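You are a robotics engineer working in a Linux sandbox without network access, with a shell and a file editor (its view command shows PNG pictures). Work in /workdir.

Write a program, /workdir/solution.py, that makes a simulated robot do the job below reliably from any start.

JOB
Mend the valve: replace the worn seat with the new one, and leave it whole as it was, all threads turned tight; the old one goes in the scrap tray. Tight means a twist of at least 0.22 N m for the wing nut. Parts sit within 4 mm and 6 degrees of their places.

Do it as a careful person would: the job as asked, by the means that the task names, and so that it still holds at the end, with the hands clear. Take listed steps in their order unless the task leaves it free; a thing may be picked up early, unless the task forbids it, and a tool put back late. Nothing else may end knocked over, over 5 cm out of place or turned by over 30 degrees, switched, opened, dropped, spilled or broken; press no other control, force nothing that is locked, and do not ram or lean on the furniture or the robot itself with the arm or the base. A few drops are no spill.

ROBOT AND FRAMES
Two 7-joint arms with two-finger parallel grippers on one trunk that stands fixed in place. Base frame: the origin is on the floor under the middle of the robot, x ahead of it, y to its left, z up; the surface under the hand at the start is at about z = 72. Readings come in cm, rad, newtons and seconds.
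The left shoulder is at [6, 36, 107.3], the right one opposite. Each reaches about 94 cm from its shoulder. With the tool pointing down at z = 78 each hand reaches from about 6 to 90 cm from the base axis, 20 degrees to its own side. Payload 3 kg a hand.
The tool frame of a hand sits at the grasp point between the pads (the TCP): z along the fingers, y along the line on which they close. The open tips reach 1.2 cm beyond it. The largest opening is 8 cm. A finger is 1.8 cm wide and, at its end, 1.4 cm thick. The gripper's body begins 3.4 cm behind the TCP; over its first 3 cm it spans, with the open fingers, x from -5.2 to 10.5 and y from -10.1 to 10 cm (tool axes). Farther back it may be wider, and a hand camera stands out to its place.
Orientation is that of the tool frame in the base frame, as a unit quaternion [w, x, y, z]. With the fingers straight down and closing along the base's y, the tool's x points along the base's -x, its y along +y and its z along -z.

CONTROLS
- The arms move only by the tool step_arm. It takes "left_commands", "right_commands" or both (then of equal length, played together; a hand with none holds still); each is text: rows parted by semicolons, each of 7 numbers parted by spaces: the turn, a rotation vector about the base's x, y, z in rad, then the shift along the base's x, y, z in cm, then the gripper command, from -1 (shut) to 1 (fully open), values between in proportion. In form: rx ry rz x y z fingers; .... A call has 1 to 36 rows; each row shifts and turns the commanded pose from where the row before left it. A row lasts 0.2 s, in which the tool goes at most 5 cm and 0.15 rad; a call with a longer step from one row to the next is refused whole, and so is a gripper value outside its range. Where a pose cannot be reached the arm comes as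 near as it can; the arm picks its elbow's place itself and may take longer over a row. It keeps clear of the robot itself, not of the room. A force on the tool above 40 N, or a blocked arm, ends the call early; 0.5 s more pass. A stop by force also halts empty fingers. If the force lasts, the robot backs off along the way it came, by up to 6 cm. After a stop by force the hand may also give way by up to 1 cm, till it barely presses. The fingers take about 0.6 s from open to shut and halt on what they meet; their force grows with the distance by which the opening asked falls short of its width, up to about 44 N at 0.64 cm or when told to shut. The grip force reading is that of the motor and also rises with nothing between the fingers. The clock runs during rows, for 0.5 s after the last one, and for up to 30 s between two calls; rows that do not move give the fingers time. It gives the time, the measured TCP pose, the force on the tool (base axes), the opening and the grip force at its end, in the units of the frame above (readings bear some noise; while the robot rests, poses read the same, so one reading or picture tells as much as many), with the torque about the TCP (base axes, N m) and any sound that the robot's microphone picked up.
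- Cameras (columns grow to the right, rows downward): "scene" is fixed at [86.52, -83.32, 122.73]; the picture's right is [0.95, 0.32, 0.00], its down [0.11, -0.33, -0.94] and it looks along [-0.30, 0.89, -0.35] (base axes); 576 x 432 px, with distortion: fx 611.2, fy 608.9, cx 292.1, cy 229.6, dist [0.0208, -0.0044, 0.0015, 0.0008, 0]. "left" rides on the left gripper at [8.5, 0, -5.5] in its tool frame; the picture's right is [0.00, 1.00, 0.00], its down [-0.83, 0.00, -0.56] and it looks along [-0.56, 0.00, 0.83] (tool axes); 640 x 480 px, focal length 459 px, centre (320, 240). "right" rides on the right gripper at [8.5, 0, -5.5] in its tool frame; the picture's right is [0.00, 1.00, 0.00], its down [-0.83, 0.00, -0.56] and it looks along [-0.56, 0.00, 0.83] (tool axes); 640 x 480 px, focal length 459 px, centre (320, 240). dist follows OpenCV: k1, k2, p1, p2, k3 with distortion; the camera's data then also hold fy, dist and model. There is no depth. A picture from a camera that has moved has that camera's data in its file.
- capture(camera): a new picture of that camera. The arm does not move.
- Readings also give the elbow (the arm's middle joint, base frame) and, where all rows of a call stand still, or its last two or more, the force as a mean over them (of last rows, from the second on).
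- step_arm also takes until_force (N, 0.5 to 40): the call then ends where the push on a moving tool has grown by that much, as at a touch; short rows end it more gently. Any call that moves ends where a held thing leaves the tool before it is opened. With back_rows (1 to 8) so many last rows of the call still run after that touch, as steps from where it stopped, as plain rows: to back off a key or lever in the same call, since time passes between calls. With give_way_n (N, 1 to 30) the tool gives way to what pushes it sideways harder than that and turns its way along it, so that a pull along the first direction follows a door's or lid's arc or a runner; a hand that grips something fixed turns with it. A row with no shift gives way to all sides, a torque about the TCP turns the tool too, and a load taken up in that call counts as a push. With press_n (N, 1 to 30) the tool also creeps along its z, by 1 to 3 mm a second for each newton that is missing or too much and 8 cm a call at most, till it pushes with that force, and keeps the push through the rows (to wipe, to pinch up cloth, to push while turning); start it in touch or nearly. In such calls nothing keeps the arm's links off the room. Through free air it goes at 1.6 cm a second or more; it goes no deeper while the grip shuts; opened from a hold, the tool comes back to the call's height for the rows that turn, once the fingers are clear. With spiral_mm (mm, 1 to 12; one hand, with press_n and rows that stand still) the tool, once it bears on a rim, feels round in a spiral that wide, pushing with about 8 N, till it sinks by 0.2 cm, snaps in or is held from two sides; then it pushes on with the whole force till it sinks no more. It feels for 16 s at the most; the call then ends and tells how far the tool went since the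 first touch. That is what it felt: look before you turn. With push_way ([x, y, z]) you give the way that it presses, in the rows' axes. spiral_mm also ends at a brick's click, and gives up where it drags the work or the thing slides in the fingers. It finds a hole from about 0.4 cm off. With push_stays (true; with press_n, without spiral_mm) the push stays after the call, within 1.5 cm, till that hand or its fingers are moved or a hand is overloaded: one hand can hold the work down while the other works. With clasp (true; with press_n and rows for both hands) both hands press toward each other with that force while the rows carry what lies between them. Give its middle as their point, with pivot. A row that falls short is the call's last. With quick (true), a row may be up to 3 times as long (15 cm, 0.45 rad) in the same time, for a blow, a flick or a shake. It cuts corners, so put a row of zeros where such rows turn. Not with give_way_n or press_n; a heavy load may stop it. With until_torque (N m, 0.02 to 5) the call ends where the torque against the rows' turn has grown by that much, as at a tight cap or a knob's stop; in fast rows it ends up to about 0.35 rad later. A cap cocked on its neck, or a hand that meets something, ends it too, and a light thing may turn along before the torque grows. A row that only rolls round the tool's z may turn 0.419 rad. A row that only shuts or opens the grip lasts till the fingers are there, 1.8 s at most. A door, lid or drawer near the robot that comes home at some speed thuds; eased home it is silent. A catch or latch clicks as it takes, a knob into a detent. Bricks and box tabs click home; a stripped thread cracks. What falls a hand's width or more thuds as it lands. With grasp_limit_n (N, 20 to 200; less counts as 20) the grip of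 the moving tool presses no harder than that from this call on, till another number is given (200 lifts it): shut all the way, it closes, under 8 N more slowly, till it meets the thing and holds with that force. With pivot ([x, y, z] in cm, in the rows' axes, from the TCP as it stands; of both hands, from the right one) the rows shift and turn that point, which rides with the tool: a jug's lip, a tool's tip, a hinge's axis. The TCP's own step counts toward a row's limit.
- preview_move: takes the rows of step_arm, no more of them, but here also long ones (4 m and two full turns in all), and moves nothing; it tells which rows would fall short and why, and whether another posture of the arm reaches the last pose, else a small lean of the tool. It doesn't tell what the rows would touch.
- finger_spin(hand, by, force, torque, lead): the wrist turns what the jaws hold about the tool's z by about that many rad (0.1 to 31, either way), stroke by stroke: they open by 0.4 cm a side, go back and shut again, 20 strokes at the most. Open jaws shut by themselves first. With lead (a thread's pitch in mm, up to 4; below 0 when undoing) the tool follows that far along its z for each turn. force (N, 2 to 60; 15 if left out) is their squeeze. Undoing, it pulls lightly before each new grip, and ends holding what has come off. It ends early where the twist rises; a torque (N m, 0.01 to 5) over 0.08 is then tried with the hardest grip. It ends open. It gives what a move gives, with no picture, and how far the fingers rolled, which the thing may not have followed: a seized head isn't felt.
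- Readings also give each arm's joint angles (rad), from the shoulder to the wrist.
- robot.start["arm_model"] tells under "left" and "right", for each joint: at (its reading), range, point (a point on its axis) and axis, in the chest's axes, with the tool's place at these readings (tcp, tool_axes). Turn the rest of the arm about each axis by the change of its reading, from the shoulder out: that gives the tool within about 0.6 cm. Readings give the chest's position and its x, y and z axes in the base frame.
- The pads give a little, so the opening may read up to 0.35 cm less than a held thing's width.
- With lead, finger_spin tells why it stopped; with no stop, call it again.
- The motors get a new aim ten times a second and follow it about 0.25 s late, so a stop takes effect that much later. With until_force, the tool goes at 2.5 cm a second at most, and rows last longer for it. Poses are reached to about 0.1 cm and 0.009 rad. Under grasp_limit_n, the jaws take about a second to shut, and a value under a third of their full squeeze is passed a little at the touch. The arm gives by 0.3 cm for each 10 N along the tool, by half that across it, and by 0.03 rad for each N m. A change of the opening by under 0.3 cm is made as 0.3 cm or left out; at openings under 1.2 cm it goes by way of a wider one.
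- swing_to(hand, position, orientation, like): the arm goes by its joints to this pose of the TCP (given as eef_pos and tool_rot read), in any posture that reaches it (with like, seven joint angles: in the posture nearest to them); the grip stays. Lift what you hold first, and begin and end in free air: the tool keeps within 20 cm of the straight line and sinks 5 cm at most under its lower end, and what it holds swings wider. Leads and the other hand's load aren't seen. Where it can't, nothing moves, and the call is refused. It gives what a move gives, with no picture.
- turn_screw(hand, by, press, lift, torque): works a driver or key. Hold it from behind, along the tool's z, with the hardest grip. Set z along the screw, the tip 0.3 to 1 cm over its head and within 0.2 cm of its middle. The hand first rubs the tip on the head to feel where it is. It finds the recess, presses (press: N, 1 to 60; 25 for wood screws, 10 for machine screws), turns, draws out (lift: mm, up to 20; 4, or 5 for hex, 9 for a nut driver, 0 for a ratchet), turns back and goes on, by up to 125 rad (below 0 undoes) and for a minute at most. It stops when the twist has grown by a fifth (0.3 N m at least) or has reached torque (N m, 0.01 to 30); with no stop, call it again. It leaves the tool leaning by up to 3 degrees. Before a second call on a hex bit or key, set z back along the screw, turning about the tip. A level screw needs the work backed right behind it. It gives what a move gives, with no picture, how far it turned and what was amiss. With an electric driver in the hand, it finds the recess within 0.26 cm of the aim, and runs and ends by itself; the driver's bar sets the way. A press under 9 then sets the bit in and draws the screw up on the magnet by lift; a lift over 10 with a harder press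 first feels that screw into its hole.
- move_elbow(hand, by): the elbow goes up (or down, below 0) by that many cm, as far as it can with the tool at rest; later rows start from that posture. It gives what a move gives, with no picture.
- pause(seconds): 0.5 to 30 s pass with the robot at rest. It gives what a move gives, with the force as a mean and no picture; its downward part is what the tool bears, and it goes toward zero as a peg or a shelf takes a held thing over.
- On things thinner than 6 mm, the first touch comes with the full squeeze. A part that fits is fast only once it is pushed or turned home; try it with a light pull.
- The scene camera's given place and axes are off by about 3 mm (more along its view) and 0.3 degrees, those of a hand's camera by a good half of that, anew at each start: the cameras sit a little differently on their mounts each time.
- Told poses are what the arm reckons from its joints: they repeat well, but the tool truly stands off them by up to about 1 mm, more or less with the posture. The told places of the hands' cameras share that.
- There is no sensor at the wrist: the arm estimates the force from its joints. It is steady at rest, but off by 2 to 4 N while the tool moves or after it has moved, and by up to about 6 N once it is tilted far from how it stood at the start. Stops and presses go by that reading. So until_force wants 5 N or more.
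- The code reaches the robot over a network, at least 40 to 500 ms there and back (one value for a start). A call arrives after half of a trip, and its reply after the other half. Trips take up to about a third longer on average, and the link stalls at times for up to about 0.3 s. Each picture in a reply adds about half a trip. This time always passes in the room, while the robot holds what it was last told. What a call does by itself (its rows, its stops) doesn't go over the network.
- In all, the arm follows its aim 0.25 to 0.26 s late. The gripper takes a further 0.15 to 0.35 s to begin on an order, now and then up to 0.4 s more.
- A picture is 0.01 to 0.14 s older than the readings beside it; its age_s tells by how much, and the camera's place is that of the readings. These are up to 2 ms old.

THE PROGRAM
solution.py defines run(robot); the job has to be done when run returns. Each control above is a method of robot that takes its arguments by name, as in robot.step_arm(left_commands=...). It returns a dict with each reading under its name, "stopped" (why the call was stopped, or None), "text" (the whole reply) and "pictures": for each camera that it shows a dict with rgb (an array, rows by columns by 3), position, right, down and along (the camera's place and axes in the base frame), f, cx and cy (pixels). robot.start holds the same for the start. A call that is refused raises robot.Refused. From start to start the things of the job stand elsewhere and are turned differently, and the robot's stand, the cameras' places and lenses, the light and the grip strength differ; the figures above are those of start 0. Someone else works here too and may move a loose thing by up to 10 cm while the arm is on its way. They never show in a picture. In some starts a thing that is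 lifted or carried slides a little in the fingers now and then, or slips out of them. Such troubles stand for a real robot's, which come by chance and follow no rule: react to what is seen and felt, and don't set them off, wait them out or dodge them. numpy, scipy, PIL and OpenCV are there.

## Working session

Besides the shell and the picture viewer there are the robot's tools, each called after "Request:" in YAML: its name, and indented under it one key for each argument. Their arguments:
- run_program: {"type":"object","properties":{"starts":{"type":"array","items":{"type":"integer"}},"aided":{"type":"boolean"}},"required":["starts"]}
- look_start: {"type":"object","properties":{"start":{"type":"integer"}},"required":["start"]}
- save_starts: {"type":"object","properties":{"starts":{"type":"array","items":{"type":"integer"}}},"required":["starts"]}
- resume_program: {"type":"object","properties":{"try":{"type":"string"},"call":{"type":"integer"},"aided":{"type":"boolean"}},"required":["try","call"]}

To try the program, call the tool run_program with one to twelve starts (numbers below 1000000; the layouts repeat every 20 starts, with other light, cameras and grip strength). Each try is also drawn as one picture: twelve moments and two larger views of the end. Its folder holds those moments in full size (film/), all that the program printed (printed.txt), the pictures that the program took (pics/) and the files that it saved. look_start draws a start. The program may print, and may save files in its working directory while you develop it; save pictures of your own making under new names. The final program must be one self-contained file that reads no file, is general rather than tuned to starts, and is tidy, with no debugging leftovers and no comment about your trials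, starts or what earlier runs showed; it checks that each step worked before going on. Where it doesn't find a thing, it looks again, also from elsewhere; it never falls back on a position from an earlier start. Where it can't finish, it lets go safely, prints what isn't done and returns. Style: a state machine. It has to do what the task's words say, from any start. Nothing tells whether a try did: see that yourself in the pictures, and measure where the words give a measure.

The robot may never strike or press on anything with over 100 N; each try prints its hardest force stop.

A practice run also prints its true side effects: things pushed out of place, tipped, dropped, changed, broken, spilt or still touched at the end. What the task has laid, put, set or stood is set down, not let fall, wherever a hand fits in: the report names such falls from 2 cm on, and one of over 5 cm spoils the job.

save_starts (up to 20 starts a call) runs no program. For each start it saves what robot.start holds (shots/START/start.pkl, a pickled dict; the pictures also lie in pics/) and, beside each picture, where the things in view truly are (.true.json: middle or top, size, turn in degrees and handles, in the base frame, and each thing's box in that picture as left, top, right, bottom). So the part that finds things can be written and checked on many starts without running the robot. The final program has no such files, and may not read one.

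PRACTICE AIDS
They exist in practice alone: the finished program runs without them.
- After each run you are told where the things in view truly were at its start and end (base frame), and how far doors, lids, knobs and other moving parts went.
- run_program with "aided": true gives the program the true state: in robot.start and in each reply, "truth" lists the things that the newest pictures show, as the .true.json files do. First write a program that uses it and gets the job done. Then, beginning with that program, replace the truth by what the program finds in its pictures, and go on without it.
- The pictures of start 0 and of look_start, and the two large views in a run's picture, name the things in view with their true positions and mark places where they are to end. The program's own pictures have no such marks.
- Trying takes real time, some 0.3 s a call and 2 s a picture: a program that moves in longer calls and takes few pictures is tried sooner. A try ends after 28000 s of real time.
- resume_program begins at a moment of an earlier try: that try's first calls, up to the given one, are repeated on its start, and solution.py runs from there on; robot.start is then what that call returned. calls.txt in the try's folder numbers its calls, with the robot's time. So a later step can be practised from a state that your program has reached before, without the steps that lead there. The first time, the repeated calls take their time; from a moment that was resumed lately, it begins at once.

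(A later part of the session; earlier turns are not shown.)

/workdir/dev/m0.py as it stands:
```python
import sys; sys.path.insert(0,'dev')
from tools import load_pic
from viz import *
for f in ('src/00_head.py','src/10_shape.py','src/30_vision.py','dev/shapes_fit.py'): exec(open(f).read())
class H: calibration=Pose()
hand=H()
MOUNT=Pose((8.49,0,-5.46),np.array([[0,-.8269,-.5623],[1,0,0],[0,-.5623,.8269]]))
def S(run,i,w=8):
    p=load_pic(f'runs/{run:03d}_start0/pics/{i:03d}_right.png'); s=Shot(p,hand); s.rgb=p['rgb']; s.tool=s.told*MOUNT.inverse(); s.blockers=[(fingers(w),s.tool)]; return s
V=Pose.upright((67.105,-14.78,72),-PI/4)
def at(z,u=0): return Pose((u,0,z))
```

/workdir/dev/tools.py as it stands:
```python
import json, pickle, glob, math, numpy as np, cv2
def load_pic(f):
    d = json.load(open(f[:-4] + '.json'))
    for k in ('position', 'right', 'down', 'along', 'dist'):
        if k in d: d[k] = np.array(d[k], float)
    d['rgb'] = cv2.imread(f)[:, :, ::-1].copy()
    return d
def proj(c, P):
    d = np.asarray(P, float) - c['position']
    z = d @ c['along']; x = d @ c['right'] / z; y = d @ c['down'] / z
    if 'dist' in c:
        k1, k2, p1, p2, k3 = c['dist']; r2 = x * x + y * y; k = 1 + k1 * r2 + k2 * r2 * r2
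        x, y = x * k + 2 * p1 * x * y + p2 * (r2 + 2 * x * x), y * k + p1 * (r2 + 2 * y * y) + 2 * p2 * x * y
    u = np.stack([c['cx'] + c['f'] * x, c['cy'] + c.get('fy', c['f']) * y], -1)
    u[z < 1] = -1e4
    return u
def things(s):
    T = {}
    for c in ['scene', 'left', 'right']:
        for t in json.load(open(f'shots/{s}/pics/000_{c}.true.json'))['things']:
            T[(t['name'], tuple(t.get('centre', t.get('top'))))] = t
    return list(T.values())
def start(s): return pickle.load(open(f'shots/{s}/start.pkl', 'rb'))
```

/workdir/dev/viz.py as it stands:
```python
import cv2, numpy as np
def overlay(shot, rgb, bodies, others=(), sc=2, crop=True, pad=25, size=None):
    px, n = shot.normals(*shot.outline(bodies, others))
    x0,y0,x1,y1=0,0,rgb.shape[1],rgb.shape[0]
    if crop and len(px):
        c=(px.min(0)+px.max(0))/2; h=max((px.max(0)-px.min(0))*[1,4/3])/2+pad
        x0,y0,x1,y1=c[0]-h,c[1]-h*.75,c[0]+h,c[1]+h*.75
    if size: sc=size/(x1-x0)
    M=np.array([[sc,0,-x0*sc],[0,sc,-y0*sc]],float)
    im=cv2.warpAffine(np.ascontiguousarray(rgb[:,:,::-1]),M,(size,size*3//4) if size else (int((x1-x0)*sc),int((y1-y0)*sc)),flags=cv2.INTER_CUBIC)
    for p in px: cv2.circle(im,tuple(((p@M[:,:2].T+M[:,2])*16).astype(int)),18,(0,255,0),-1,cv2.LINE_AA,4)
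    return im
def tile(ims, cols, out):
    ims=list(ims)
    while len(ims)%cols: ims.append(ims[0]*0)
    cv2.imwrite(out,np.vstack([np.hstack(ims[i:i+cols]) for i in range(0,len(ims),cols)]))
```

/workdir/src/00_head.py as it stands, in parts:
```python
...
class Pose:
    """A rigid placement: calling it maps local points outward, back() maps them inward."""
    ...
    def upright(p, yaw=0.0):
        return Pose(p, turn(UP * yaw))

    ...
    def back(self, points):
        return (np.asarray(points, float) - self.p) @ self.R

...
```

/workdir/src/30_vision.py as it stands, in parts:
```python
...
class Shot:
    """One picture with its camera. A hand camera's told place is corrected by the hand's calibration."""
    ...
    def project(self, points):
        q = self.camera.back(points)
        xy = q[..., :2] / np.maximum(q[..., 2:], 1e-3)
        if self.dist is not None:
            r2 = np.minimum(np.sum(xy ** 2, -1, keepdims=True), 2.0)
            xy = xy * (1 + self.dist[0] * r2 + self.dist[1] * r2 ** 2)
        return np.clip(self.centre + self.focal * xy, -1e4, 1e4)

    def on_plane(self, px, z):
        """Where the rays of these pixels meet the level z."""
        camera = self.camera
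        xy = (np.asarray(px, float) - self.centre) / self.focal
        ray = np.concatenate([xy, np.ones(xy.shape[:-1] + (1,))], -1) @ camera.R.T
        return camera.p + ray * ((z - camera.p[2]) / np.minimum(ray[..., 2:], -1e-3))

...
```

View /workdir/start0/pics/000_scene.png

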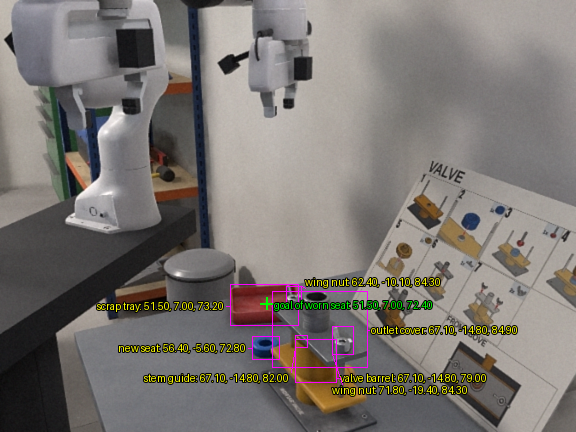

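```bash
cd /workdir && python3 dev/mont.py tmp/a.png 2 1 runs/003_start0/pics/022_right.png runs/003_start0/pics/027_right.png runs/007_start0/pics/277_right.png runs/007_start0/pics/319_right.png && cat dev/mont.py && ls runs/007_start0/pics | head -80
```

```text
import sys, cv2, numpy as np, glob, os
# usage: mont.py out cols scale files...
out, cols, sc = sys.argv[1], int(sys.argv[2]), float(sys.argv[3])
ims=[]
for f in sys.argv[4:]:
    im=cv2.imread(f); im=cv2.resize(im,(int(640*sc),int(480*sc)),interpolation=cv2.INTER_CUBIC if sc>1 else cv2.INTER_AREA)
    cv2.putText(im,os.path.basename(f)[:-4],(5,18),0,0.55,(0,255,255),2); ims.append(im)
while len(ims)%cols: ims.append(ims[0]*0)
cv2.imwrite(out,np.vstack([np.hstack(ims[i:i+cols]) for i in range(0,len(ims),cols)]))
234_right.json
234_right.png
237_right.json
237_right.png
239_right.json
239_right.png
243_right.json
243_right.png
247_right.json
247_right.png
250_right.json
250_right.png
252_right.json
252_right.png
255_right.json
255_right.png
259_right.json
259_right.png
261_right.json
261_right.png
265_right.json
265_right.png
268_right.json
268_right.png
271_right.json
271_right.png
274_right.json
274_right.png
277_right.json
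277_right.png
280_right.json
280_right.png
282_right.json
282_right.png
284_right.json
284_right.png
288_right.json
288_right.png
291_right.json
291_right.png
293_right.json
293_right.png
296_right.json
296_right.png
298_right.json
298_right.png
301_right.json
301_right.png
305_right.json
305_right.png
307_right.json
307_right.png
311_right.json
311_right.png
314_right.json
314_right.png
317_right.json
317_right.png
319_right.json
319_right.png
```

View /workdir/tmp/a.png

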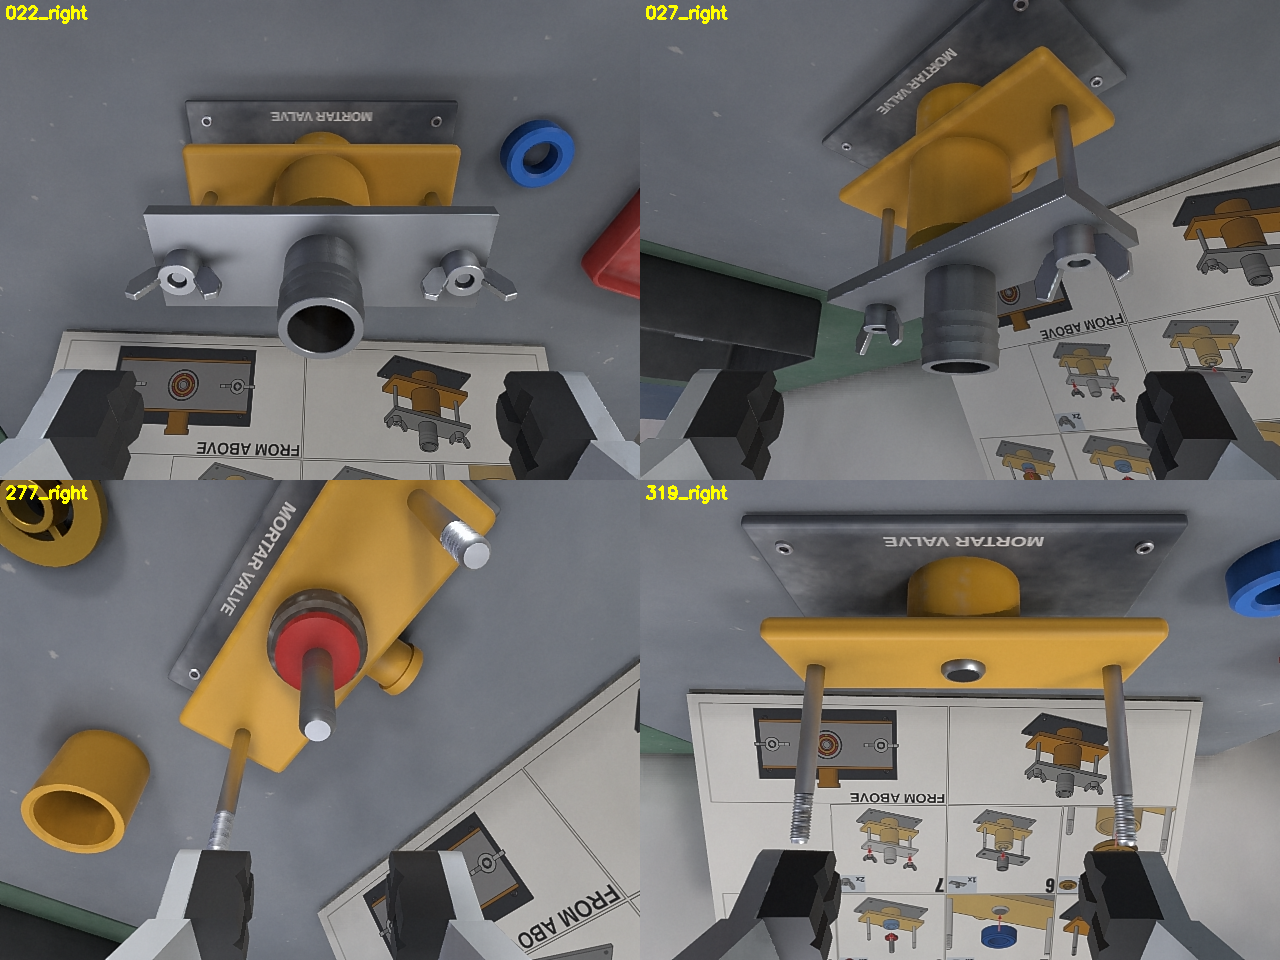

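```bash
cd /workdir && cat > dev/lay.py <<'E'
import sys; sys.path.insert(0,'dev')
from tools import *
for s in range(20):
    T=things(s); st=start(s)
    g=lambda n:[t for t in T if t['name']==n]
    v=(g('valve barrel') or g('outlet cover'))[0]; c=np.array(v['centre'][:2]); y=math.radians((g('outlet cover') or [v])[0]['yaw']); R=np.array([[math.cos(y),-math.sin(y)],[math.sin(y),math.cos(y)]])
    f=lambda n: (g(n)[0]['centre'][:2], ((np.array(g(n)[0]['centre'][:2])-c)@R).round(1).tolist(), g(n)[0]['yaw']) if g(n) else None
    print(s,c,round(math.degrees(y)),'seat',f('new seat'),'tray',f('scrap tray'),'L',st['left_eef_pos'],'R',st['right_eef_pos'], sorted({t['name'] for t in T}-{'new seat','valve barrel','stem guide','outlet cover','wing nut','scrap','scrap tray'}))
st=start(0); print(st.keys()); print(st['arm_model'])
E
python3 dev/lay.py; python3 dev/mont.py tmp/a.png 5 0.6 $(for s in $(seq 0 19); do echo shots/$s/pics/000_scene.png; done)
```

```text
0 [ 67.1 -14.8] -45 seat ([56.4, -5.6], [-14.1, -1.1], -79.0) tray ([51.5, 7.0], [-26.4, 4.4], -64.0) L [51.22, 16.26, 106.77] R [47.75, -27.83, 112.45] []
1 [70.6 -4.2] -45 seat ([60.9, 3.9], [-12.6, -1.1], -5.0) tray ([46.2, 8.4], [-26.2, -8.3], -63.0) L [50.17, 14.47, 108.07] R [49.23, -27.07, 115.26] []
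2 [ 70.6 -11.2] -45 seat ([55.7, -16.2], [-7.0, -14.1], -113.0) tray ([49.8, 4.0], [-25.5, -4.0], -56.0) L [52.84, 12.08, 106.39] R [49.65, -28.96, 114.24] []
3 [70.6 -4.2] -45 seat ([61.5, 6.1], [-13.7, 0.8], 32.0) tray ([52.7, 14.4], [-25.8, 0.5], -25.0) L [58.95, 22.57, 114.69] R [62.19, -23.27, 108.99] ['leaflet']
4 [ 70.6 -18.3] -45 seat ([64.1, -26.7], [1.3, -10.5], 23.0) tray ([55.5, -5.6], [-19.7, -1.7], -31.0) L [33.25, 4.72, 114.96] R [44.37, -28.42, 109.85] []
5 [67.1 -7.7] -45 seat ([78.3, -13.6], [12.1, 3.7], -173.0) tray ([52.8, 4.6], [-18.8, -1.4], 102.0) L [62.45, 20.9, 106.19] R [57.92, -25.37, 105.72] ['leaflet']
6 [70.6 -4.2] -45 seat ([72.3, 6.4], [-6.3, 8.7], -169.0) tray ([53.9, 0.3], [-15.0, -8.6], -83.0) L [51.07, 15.41, 113.42] R [53.04, -27.83, 110.92] []
7 [74.2 -7.7] -45 seat ([84.9, -1.7], [3.3, 11.8], -144.0) tray ([59.0, 11.7], [-24.5, 3.0], -57.0) L [60.57, 17.25, 107.67] R [48.41, -26.22, 114.39] ['leaflet']
8 [ 63.6 -11.2] -45 seat ([70.7, -21.2], [12.1, -2.1], -151.0) tray None L [63.35, 16.92, 110.83] R [44.27, -34.34, 107.21] ['leaflet']
9 [62.9 42. ] 0 seat ([53.3, 49.3], [-9.6, 7.3], 66.0) tray ([45.6, 29.6], [-17.3, -12.4], -34.0) L [43.55, 52.61, 112.07] R [40.5, 6.64, 110.9] ['leaflet']
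10 [70.6 -4.2] -45 seat ([70.3, -23.0], [13.1, -13.5], 147.0) tray ([56.6, 4.9], [-16.3, -3.5], -175.0) L [63.37, 13.85, 112.64] R [47.02, -21.35, 105.08] ['leaflet']
11 [ 70.6 -11.2] -45 seat ([65.3, -26.3], [6.9, -14.4], -110.0) tray ([63.2, 16.8], [-25.0, 14.6], -46.0) L [66.95, 18.02, 112.53] R [57.56, -30.45, 106.45] []
12 [70.6 -4.2] -45 seat ([67.0, -12.1], [3.0, -8.1], 162.0) tray ([49.9, 1.3], [-18.5, -10.7], -13.0) L [67.25, 18.48, 113.72] R [45.78, -23.88, 105.11] ['leaflet']
13 [70.6 -4.2] -45 seat ([69.8, -17.7], [9.0, -10.1], 130.0) tray ([56.5, 5.6], [-16.9, -3.0], -45.0) L [57.5, 19.01, 109.32] R [53.33, -31.95, 107.95] ['leaflet']
14 [70.6 -4.2] -45 seat ([59.0, -9.5], [-4.5, -12.0], 106.0) tray ([49.4, 10.9], [-25.7, -4.3], -66.0) L [47.21, 21.43, 115.21] R [44.49, -26.09, 106.32] []
15 [67.1 -7.7] -45 seat ([75.0, -15.4], [11.0, 0.1], -28.0) tray None L [56.9, 15.07, 115.93] R [46.76, -22.11, 111.88] []
16 [ 63.6 -11.2] -45 seat ([73.6, -6.3], [3.6, 10.5], 129.0) tray ([47.1, 3.5], [-22.1, -1.3], -53.0) L [51.7, 15.34, 106.99] R [48.35, -34.5, 109.85] ['leaflet']
17 [67.1 -7.7] -45 seat ([55.6, -9.1], [-7.1, -9.1], 51.0) tray ([44.6, 4.3], [-24.4, -7.4], -34.0) L [53.03, 15.79, 115.13] R [60.04, -30.16, 108.45] ['leaflet', 'test cube']
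18 [70.6 -4.2] -45 seat ([79.0, -18.5], [16.1, -4.2], -109.0) tray ([57.3, 11.4], [-20.4, 1.6], -80.0) L [59.7, 27.37, 107.28] R [49.15, -27.1, 110.05] ['leaflet']
19 [ 70.6 -11.2] -45 seat ([78.9, -22.0], [13.5, -1.8], 146.0) tray None L [62.75, 19.79, 114.73] R [55.53, -39.74, 106.18] ['leaflet', 'test cube']
dict_keys(['stopped', 'text', 'clock', 'left_eef_pos', 'left_tool_rot', 'left_ft_force', 'left_moment', 'left_grip_width', 'left_gripper_force', 'left_joint angles', 'left_elbow', 'right_eef_pos', 'right_tool_rot', 'right_ft_force', 'right_moment', 'right_grip_width', 'right_gripper_force', 'right_joint angles', 'right_elbow', 'chest position', 'chest axes', 'pictures', 'arm_model'])
{'left': {'at': [0.31678, -0.15708, 0.09146, 2.25828, 0.01676, 1.03795, 0.39846], 'range': [[-2.86234, 2.86234], [-1.72788, 1.72788], [-2.86234, 2.86234], [0.10472, 3.03687], [-2.86234, 2.86234], [-0.57596, 3.12414], [-3.64774, 2.07694]], 'point': [[6.0, 36.0, 0.0], [6.0, 36.0, 0.0], [1.3, 37.54, 31.21], [8.78, 34.3, 32.5], [43.09, 19.69, 20.16], [43.09, 19.69, 20.16], [51.21, 16.27, 9.48]], 'axis': [[0.0, 0.0, -1.0], [0.3115, 0.9502, 0.0], [0.1487, -0.0487, -0.9877], [0.3959, 0.9182, 0.0143], [-0.7946, 0.3348, 0.5065], [0.3882, 0.9216, -0.0002], [-0.0015, 0.0008, 1.0]], 'slides': [False, False, False, False, False, False, False], 'tcp': [51.23, 16.26, -0.52], 'tool_axes': [[-1.0, 0.0002, -0.0015], [0.0002, 1.0, -0.0008], [0.0015, -0.0008, -1.0]]}, 'right': {'at': [0.09826, -0.41068, 0.08412, 2.3548, 0.03595, 1.19747, 0.16232], 'range': [[-2.86234, 2.86234], [-1.72788, 1.72788], [-2.86234, 2.86234], [0.10472, 3.03687], [-2.86234, 2.86234], [-0.57596, 3.12414], [-3.64774, 2.07694]], 'point': [[6.0, -36.0, 0.0], [6.0, -36.0, 0.0], [-6.55, -37.24, 28.97], [0.88, -35.81, 32.25], [39.08, -29.25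, 25.88], [39.08, -29.25, 25.88], [47.75, -27.83, 15.17]], 'axis': [[0.0, 0.0, 1.0], [-0.0981, 0.9952, 0.0], [-0.3973, -0.0392, 0.9169], [-0.1745, 0.9841, -0.0336], [0.9185, 0.1504, -0.3658], [-0.1616, 0.9869, 0.0], [-0.001, -0.0002, -1.0]], 'slides': [False, False, False, False, False, False, False], 'tcp': [47.74, -27.83, 5.17], 'tool_axes': [[-1.0, 0.0, 0.001], [0.0, 1.0, -0.0002], [-0.001, -0.0002, -1.0]]}}
```

View /workdir/tmp/a.png

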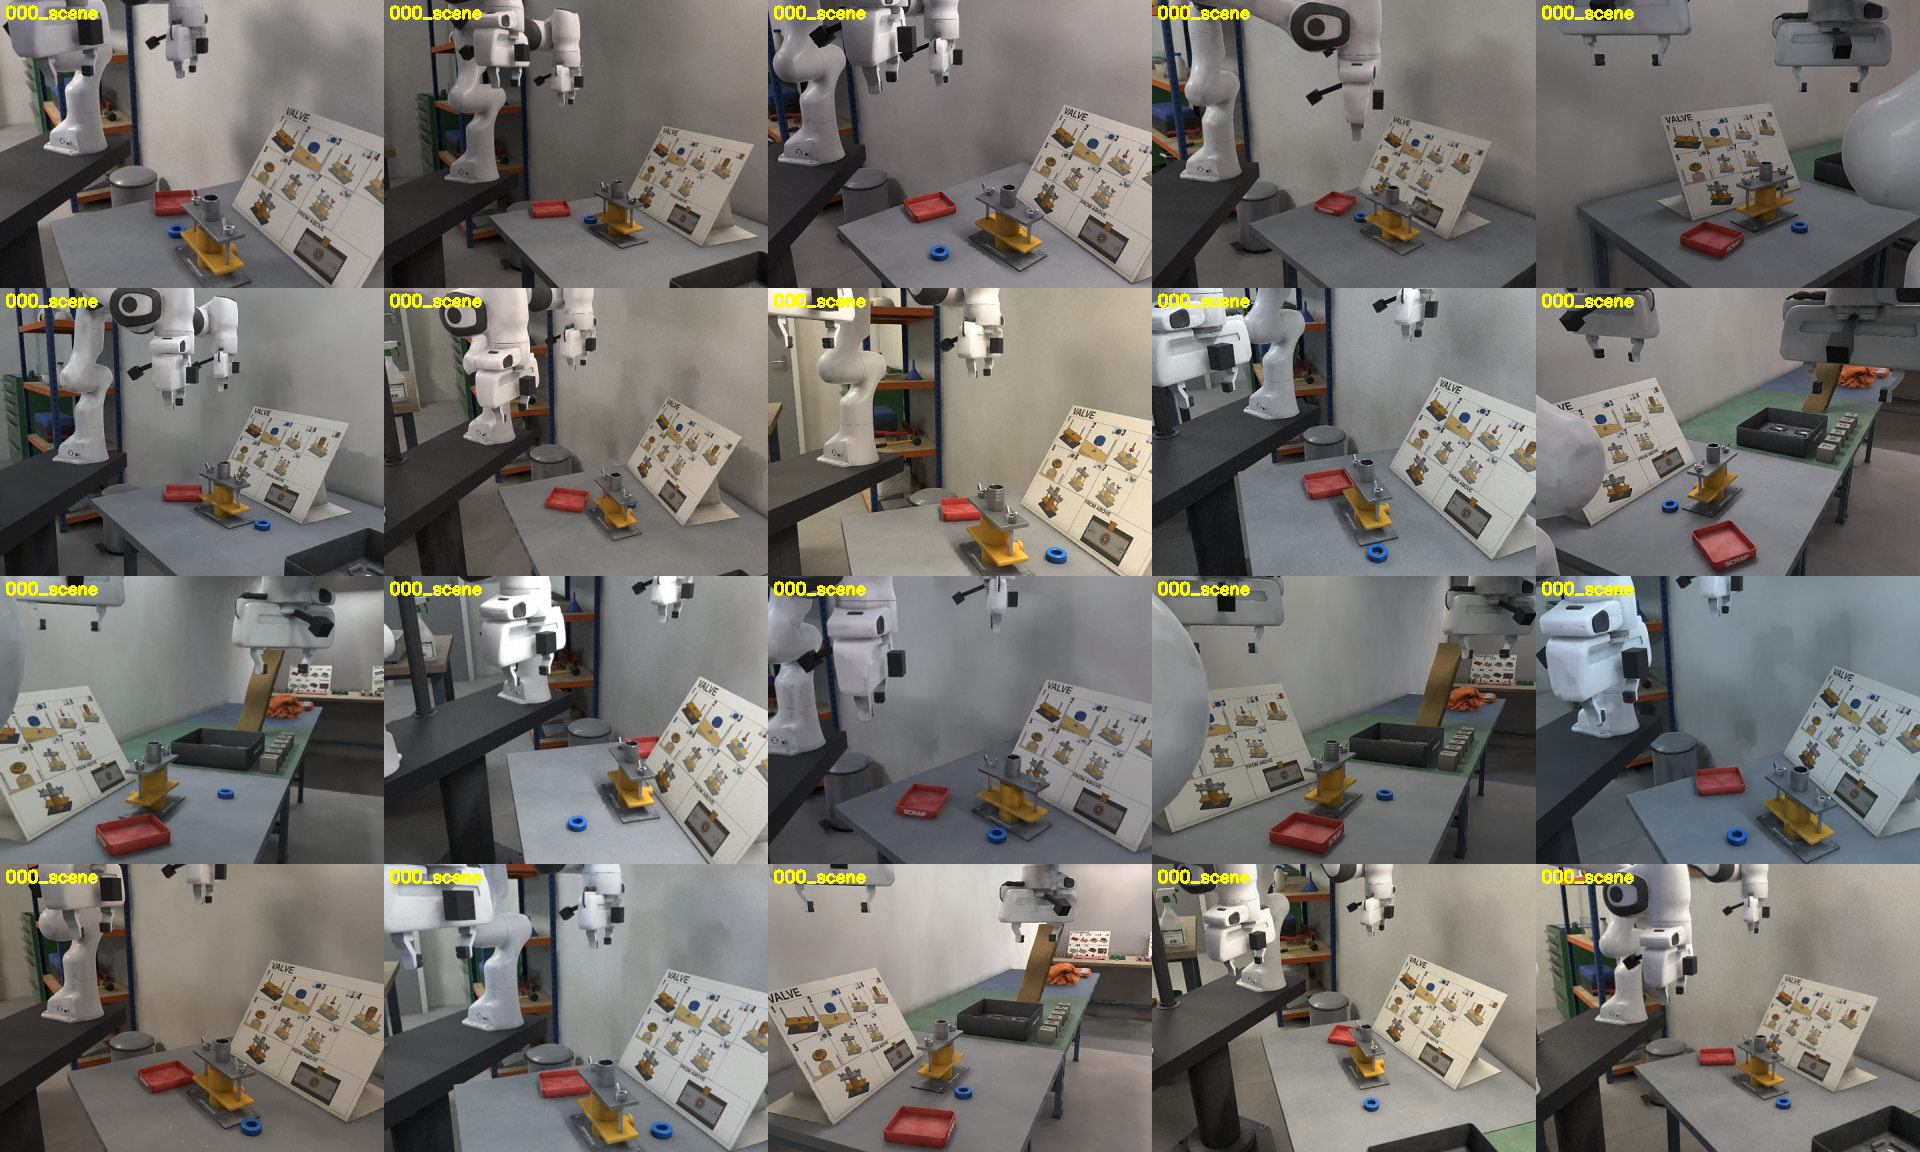

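```bash
cd /workdir && ls runs/008_start0/pics/*.png | xargs -n1 basename | tr '\n' ' '; python3 dev/mont.py tmp/a.png 4 0.75 runs/006_start0/pics/{128,135,138,208,211,215}_right.png runs/007_start0/pics/{237,239,243,259,261,265,280,282,288,305,307,311,314,293}_right.png
```

```text
327_right.png 330_right.png 333_right.png 335_right.png 337_right.png 341_right.png 345_right.png 348_right.png 351_right.png 353_right.png 355_right.png 358_right.png 363_right.png 366_right.png 369_right.png 371_right.png 373_right.png 376_right.png 381_right.png 384_right.png 387_right.png 389_right.png 391_right.png 394_right.png 398_right.png 402_right.png 405_right.png 407_right.png 409_right.png 412_right.png 416_right.png 419_right.png 422_right.png 425_right.png 
```

View /workdir/tmp/a.png

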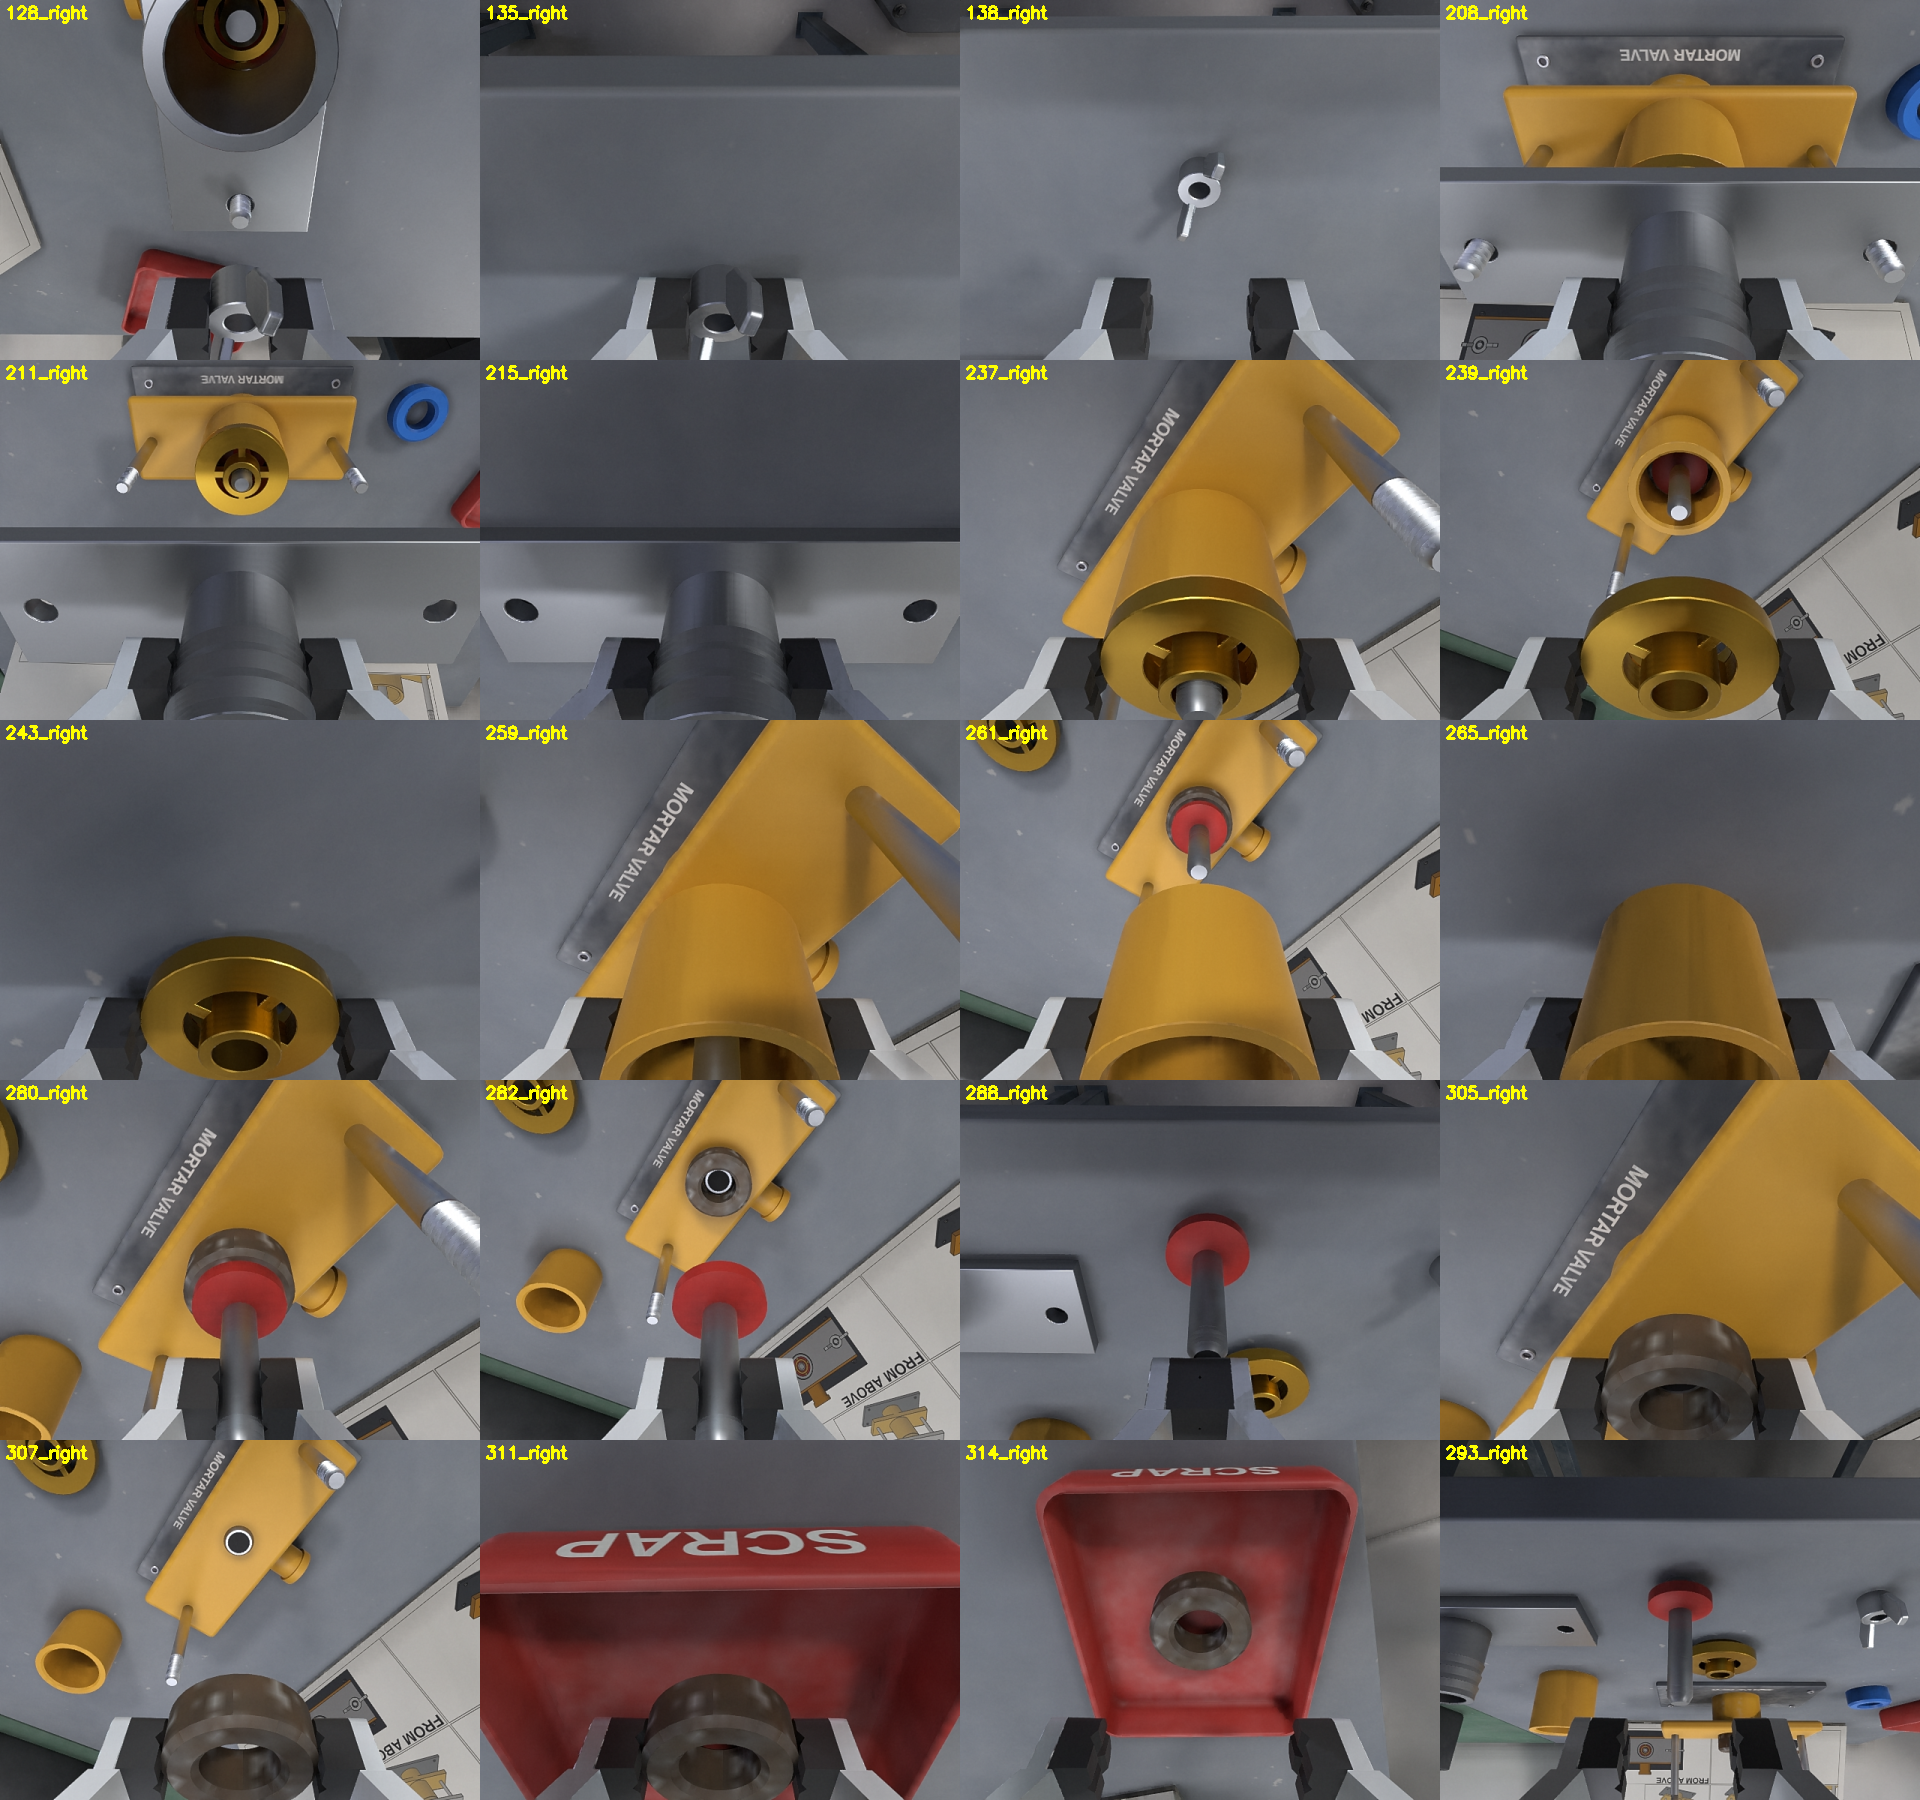

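```bash
cd /workdir && cat > dev/lf.py <<'E'
import sys; sys.path.insert(0,'dev')
from tools import *
for s in range(20):
    T=things(s)
    g=lambda n:[t for t in T if t['name']==n]
    v=(g('valve barrel') or g('outlet cover'))[0]; c=np.array(v['centre'][:2]); y=math.radians((g('outlet cover') or [v])[0]['yaw']); R=np.array([[math.cos(y),-math.sin(y)],[math.sin(y),math.cos(y)]])
    for t in g('leaflet')[:1]: print(s,t, ((np.array(t['centre'][:2])-c)@R).round(1))
E
python3 dev/lf.py; python3 dev/mont.py tmp/a.png 3 1 shots/{3,5,9}/pics/000_{scene,left,right}.png
```

```text
3 {'name': 'leaflet', 'centre': [80.1, 17.9, 85.3], 'size': [42.0, 19.3, 26.5], 'yaw': -50.0, 'tilt': 0, 'foot_top_z': [72.0, 98.5], 'box': [486, 179, 640, 445]} [-8.9 22.3]
5 {'name': 'leaflet', 'centre': [82.0, 12.2, 85.3], 'size': [42.0, 19.3, 26.5], 'yaw': -49.0, 'tilt': 0, 'foot_top_z': [72.0, 98.5], 'box': [450, 224, 640, 480]} [-3.5 24.6]
7 {'name': 'leaflet', 'centre': [91.7, 15.2, 85.3], 'size': [42.0, 19.3, 26.5], 'yaw': -45.0, 'tilt': 0, 'foot_top_z': [72.0, 98.5], 'box': [443, 270, 640, 480]} [-3.8 28.6]
8 {'name': 'leaflet', 'centre': [82.0, 8.5, 85.3], 'size': [42.0, 19.3, 26.5], 'yaw': -40.0, 'tilt': 0, 'foot_top_z': [72.0, 98.5], 'box': [477, 309, 640, 462]} [-0.9 26.9]
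9 {'name': 'leaflet', 'centre': [59.5, 69.2, 85.3], 'size': [42.0, 19.3, 26.5], 'yaw': -3.0, 'tilt': 0, 'foot_top_z': [72.0, 98.5]} [-3.4 27.2]
10 {'name': 'leaflet', 'centre': [84.6, 15.3, 85.3], 'size': [42.0, 19.3, 26.5], 'yaw': -45.0, 'tilt': 0, 'foot_top_z': [72.0, 98.5], 'box': [432, 299, 640, 480]} [-3.9 23.7]
12 {'name': 'leaflet', 'centre': [90.1, 5.8, 85.3], 'size': [42.0, 19.3, 26.5], 'yaw': -55.0, 'tilt': 0, 'foot_top_z': [72.0, 98.5], 'box': [373, 314, 640, 480]} [ 6.7 20.9]
13 {'name': 'leaflet', 'centre': [85.8, 16.9, 85.3], 'size': [42.0, 19.3, 26.5], 'yaw': -61.0, 'tilt': 0, 'foot_top_z': [72.0, 98.5], 'box': [524, 317, 640, 433]} [-4.2 25.7]
16 {'name': 'leaflet', 'centre': [76.9, 13.9, 85.3], 'size': [42.0, 19.3, 26.5], 'yaw': -41.0, 'tilt': 0, 'foot_top_z': [72.0, 98.5], 'box': [522, 270, 640, 436]} [-8.3 27.2]
17 {'name': 'leaflet', 'centre': [75.0, 13.5, 85.3], 'size': [42.0, 19.3, 26.5], 'yaw': -41.0, 'tilt': 0, 'foot_top_z': [72.0, 98.5], 'box': [518, 214, 640, 434]} [-9.4 20.6]
18 {'name': 'leaflet', 'centre': [84.7, 17.7, 85.3], 'size': [42.0, 19.3, 26.5], 'yaw': -32.0, 'tilt': 0, 'foot_top_z': [72.0, 98.5], 'box': [536, 287, 640, 480]} [-5.5 25.5]
19 {'name': 'leaflet', 'centre': [84.1, 9.9, 85.3], 'size': [42.0, 19.3, 26.5], 'yaw': -45.0, 'tilt': 0, 'foot_top_z': [72.0, 98.5], 'box': [540, 324, 640, 453]} [-5.4 24.5]
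```

View /workdir/tmp/a.png

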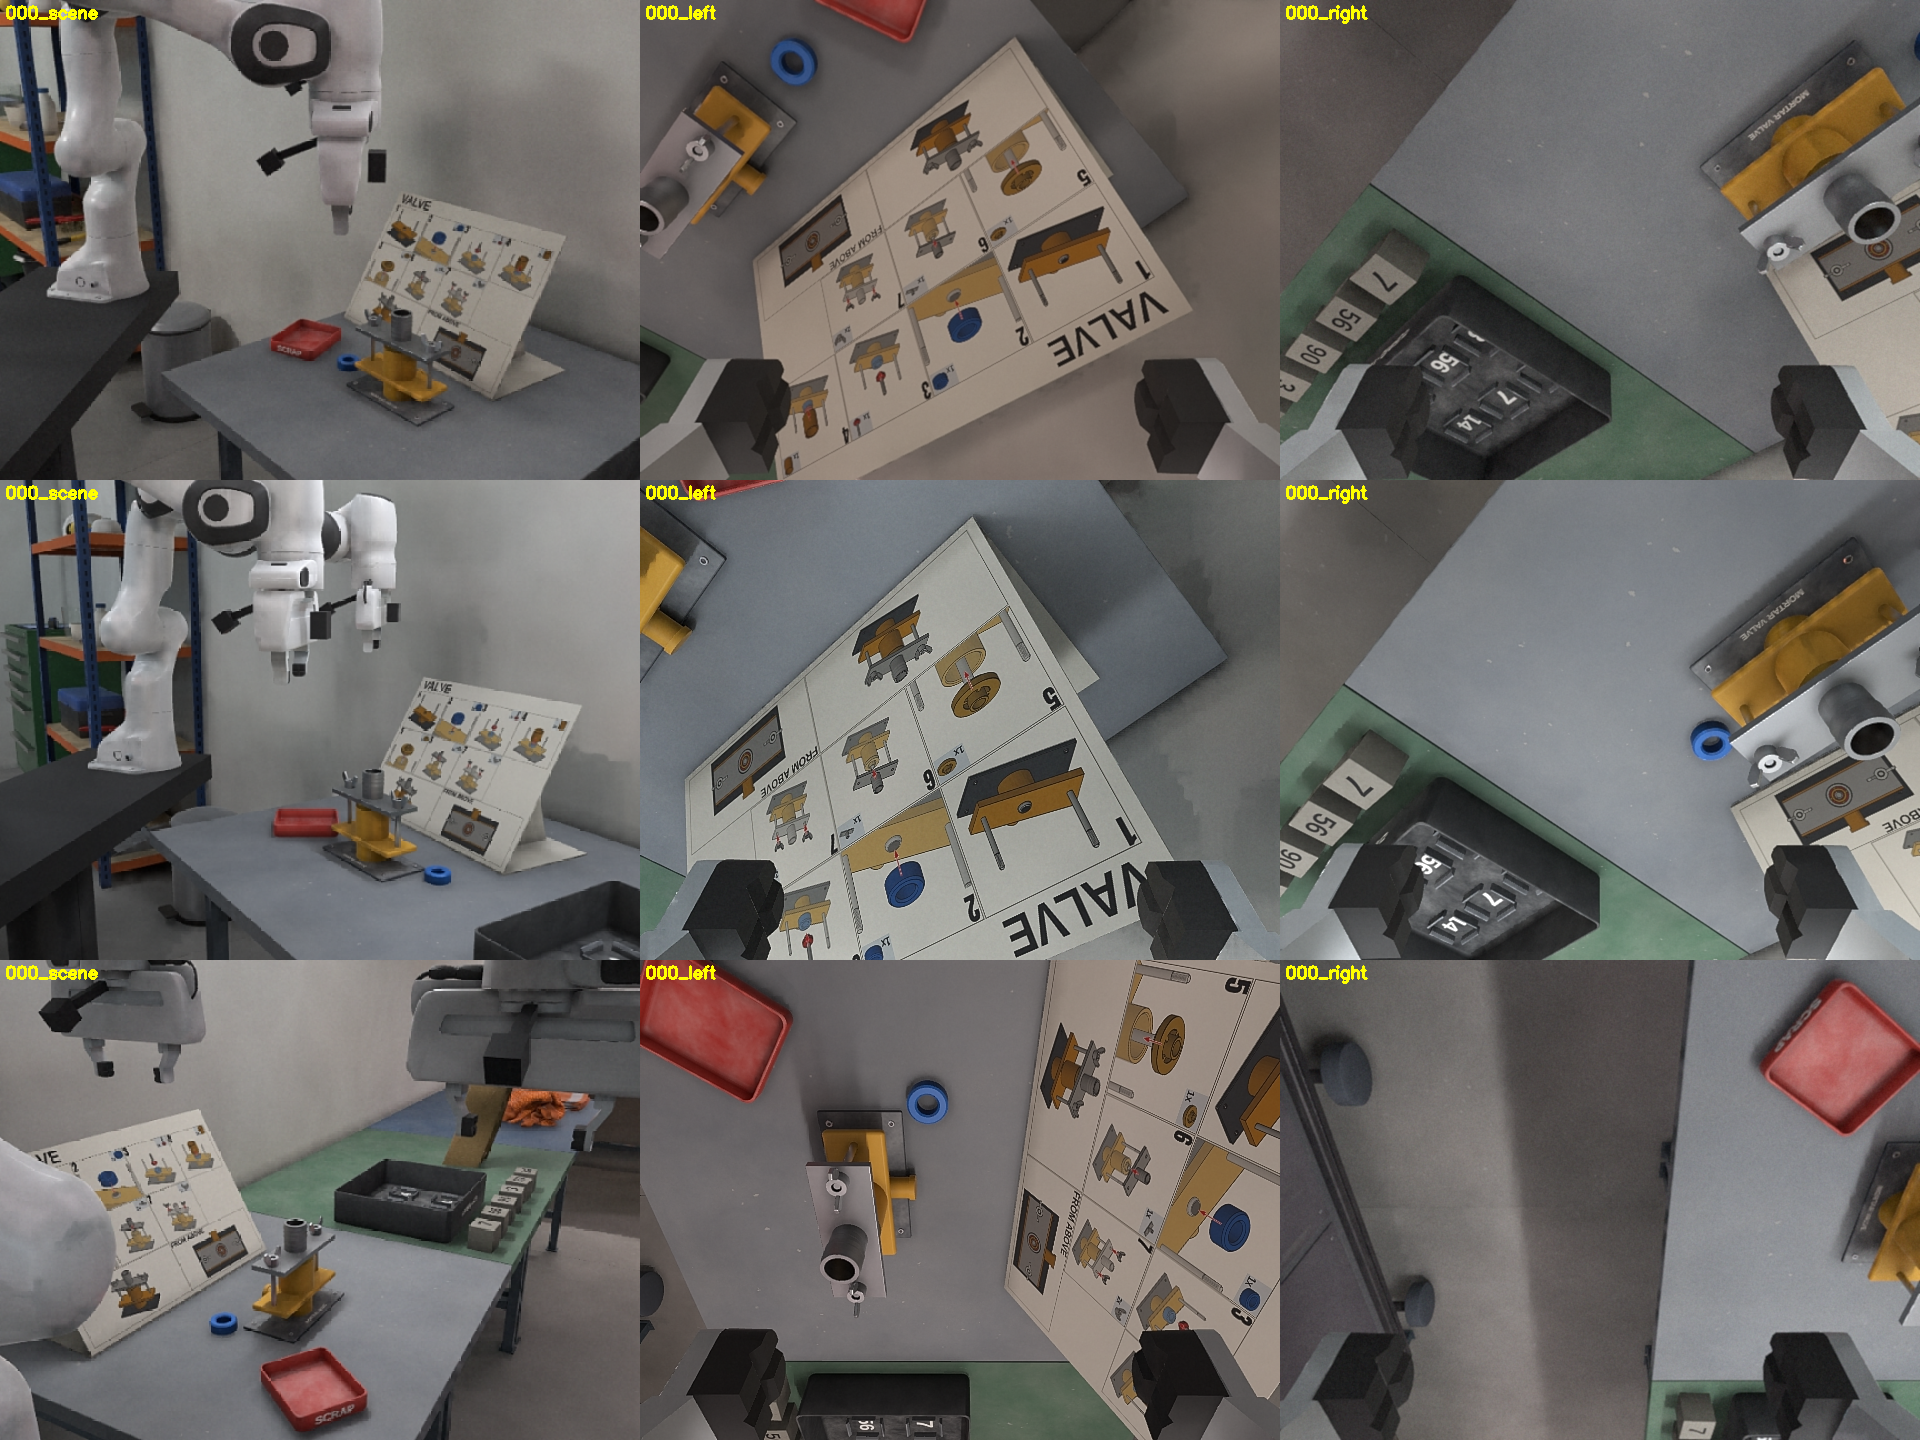

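```bash
cd /workdir && cat > dev/lf2.py <<'E'
exec(open('dev/m0.py').read())
from tools import *
st=start(5); sh=Shot(st['pictures']['left']); L=Pose.upright((82,12.2,72),math.radians(-49))
print(L.back(sh.on_plane([[975-640,516-480],[686-640,777-480]],72.0)))
st=start(3); sh=Shot(st['pictures']['left']); L3=Pose.upright((80.1,17.9,72),math.radians(-50))
print(L3.back(sh.on_plane([[1017-640,37],[753-640,260]],72.0)), L3.back(sh.on_plane([[1191-640,308]],98.4)))
# rectify
ims=[]
for s,cam,LL in ((5,'left',L),(3,'left',L3),(9,'left',Pose.upright((59.5,69.2,72),math.radians(-3))),(5,'scene',L)):
    st=start(s); sh=Shot(st['pictures'][cam]); a=math.radians(30)
    x,t=np.meshgrid(np.arange(-24,24,.05),np.arange(33,-3,-.05))
    Pw=LL(np.dstack([x,-9.65+t*math.sin(a),0.15+t*math.cos(a)]))
    ims.append(cv2.remap(st['pictures'][cam]['rgb'][:,:,::-1].copy(),sh.project(Pw).astype(np.float32),None,cv2.INTER_LINEAR))
tile(ims,2,'tmp/a.png')
ims=[]
for s,cam,T in ((9,'right',Pose.upright((45.6,29.6,72),math.radians(-34))),):
  for z in (0.4,2.5):
    st=start(s); sh=Shot(st['pictures'][cam])
    x,t=np.meshgrid(np.arange(-8,8,.025),np.arange(8,-8,-.025))
    ims.append(cv2.remap(st['pictures'][cam]['rgb'][:,:,::-1].copy(),sh.project(T(np.dstack([x,t,z+0*x]))).astype(np.float32),None,cv2.INTER_LINEAR))
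sh=S(7,314); T=Pose.upright((51.5,7.0,72),math.radians(-64))
for z in (0.4,2.5): ims.append(cv2.remap(sh.rgb[:,:,::-1].copy(),sh.project(T(np.dstack([x,t,z+0*x]))).astype(np.float32),None,cv2.INTER_LINEAR))
for im in ims:
    for k in range(0,640,40): im[k,::4]=255; im[::4,k]=255
tile(ims,2,'tmp/b.png')
E
python3 dev/lf2.py
```

```text
[[-21.17951862  -9.27388974   0.        ]
 [ 21.47751095  -9.60542839   0.        ]]
[[-21.33048178  -9.31418537   0.        ]
 [ 21.10010607  -9.46464653   0.        ]] [[-21.11683531   5.20019384  26.4       ]]
```

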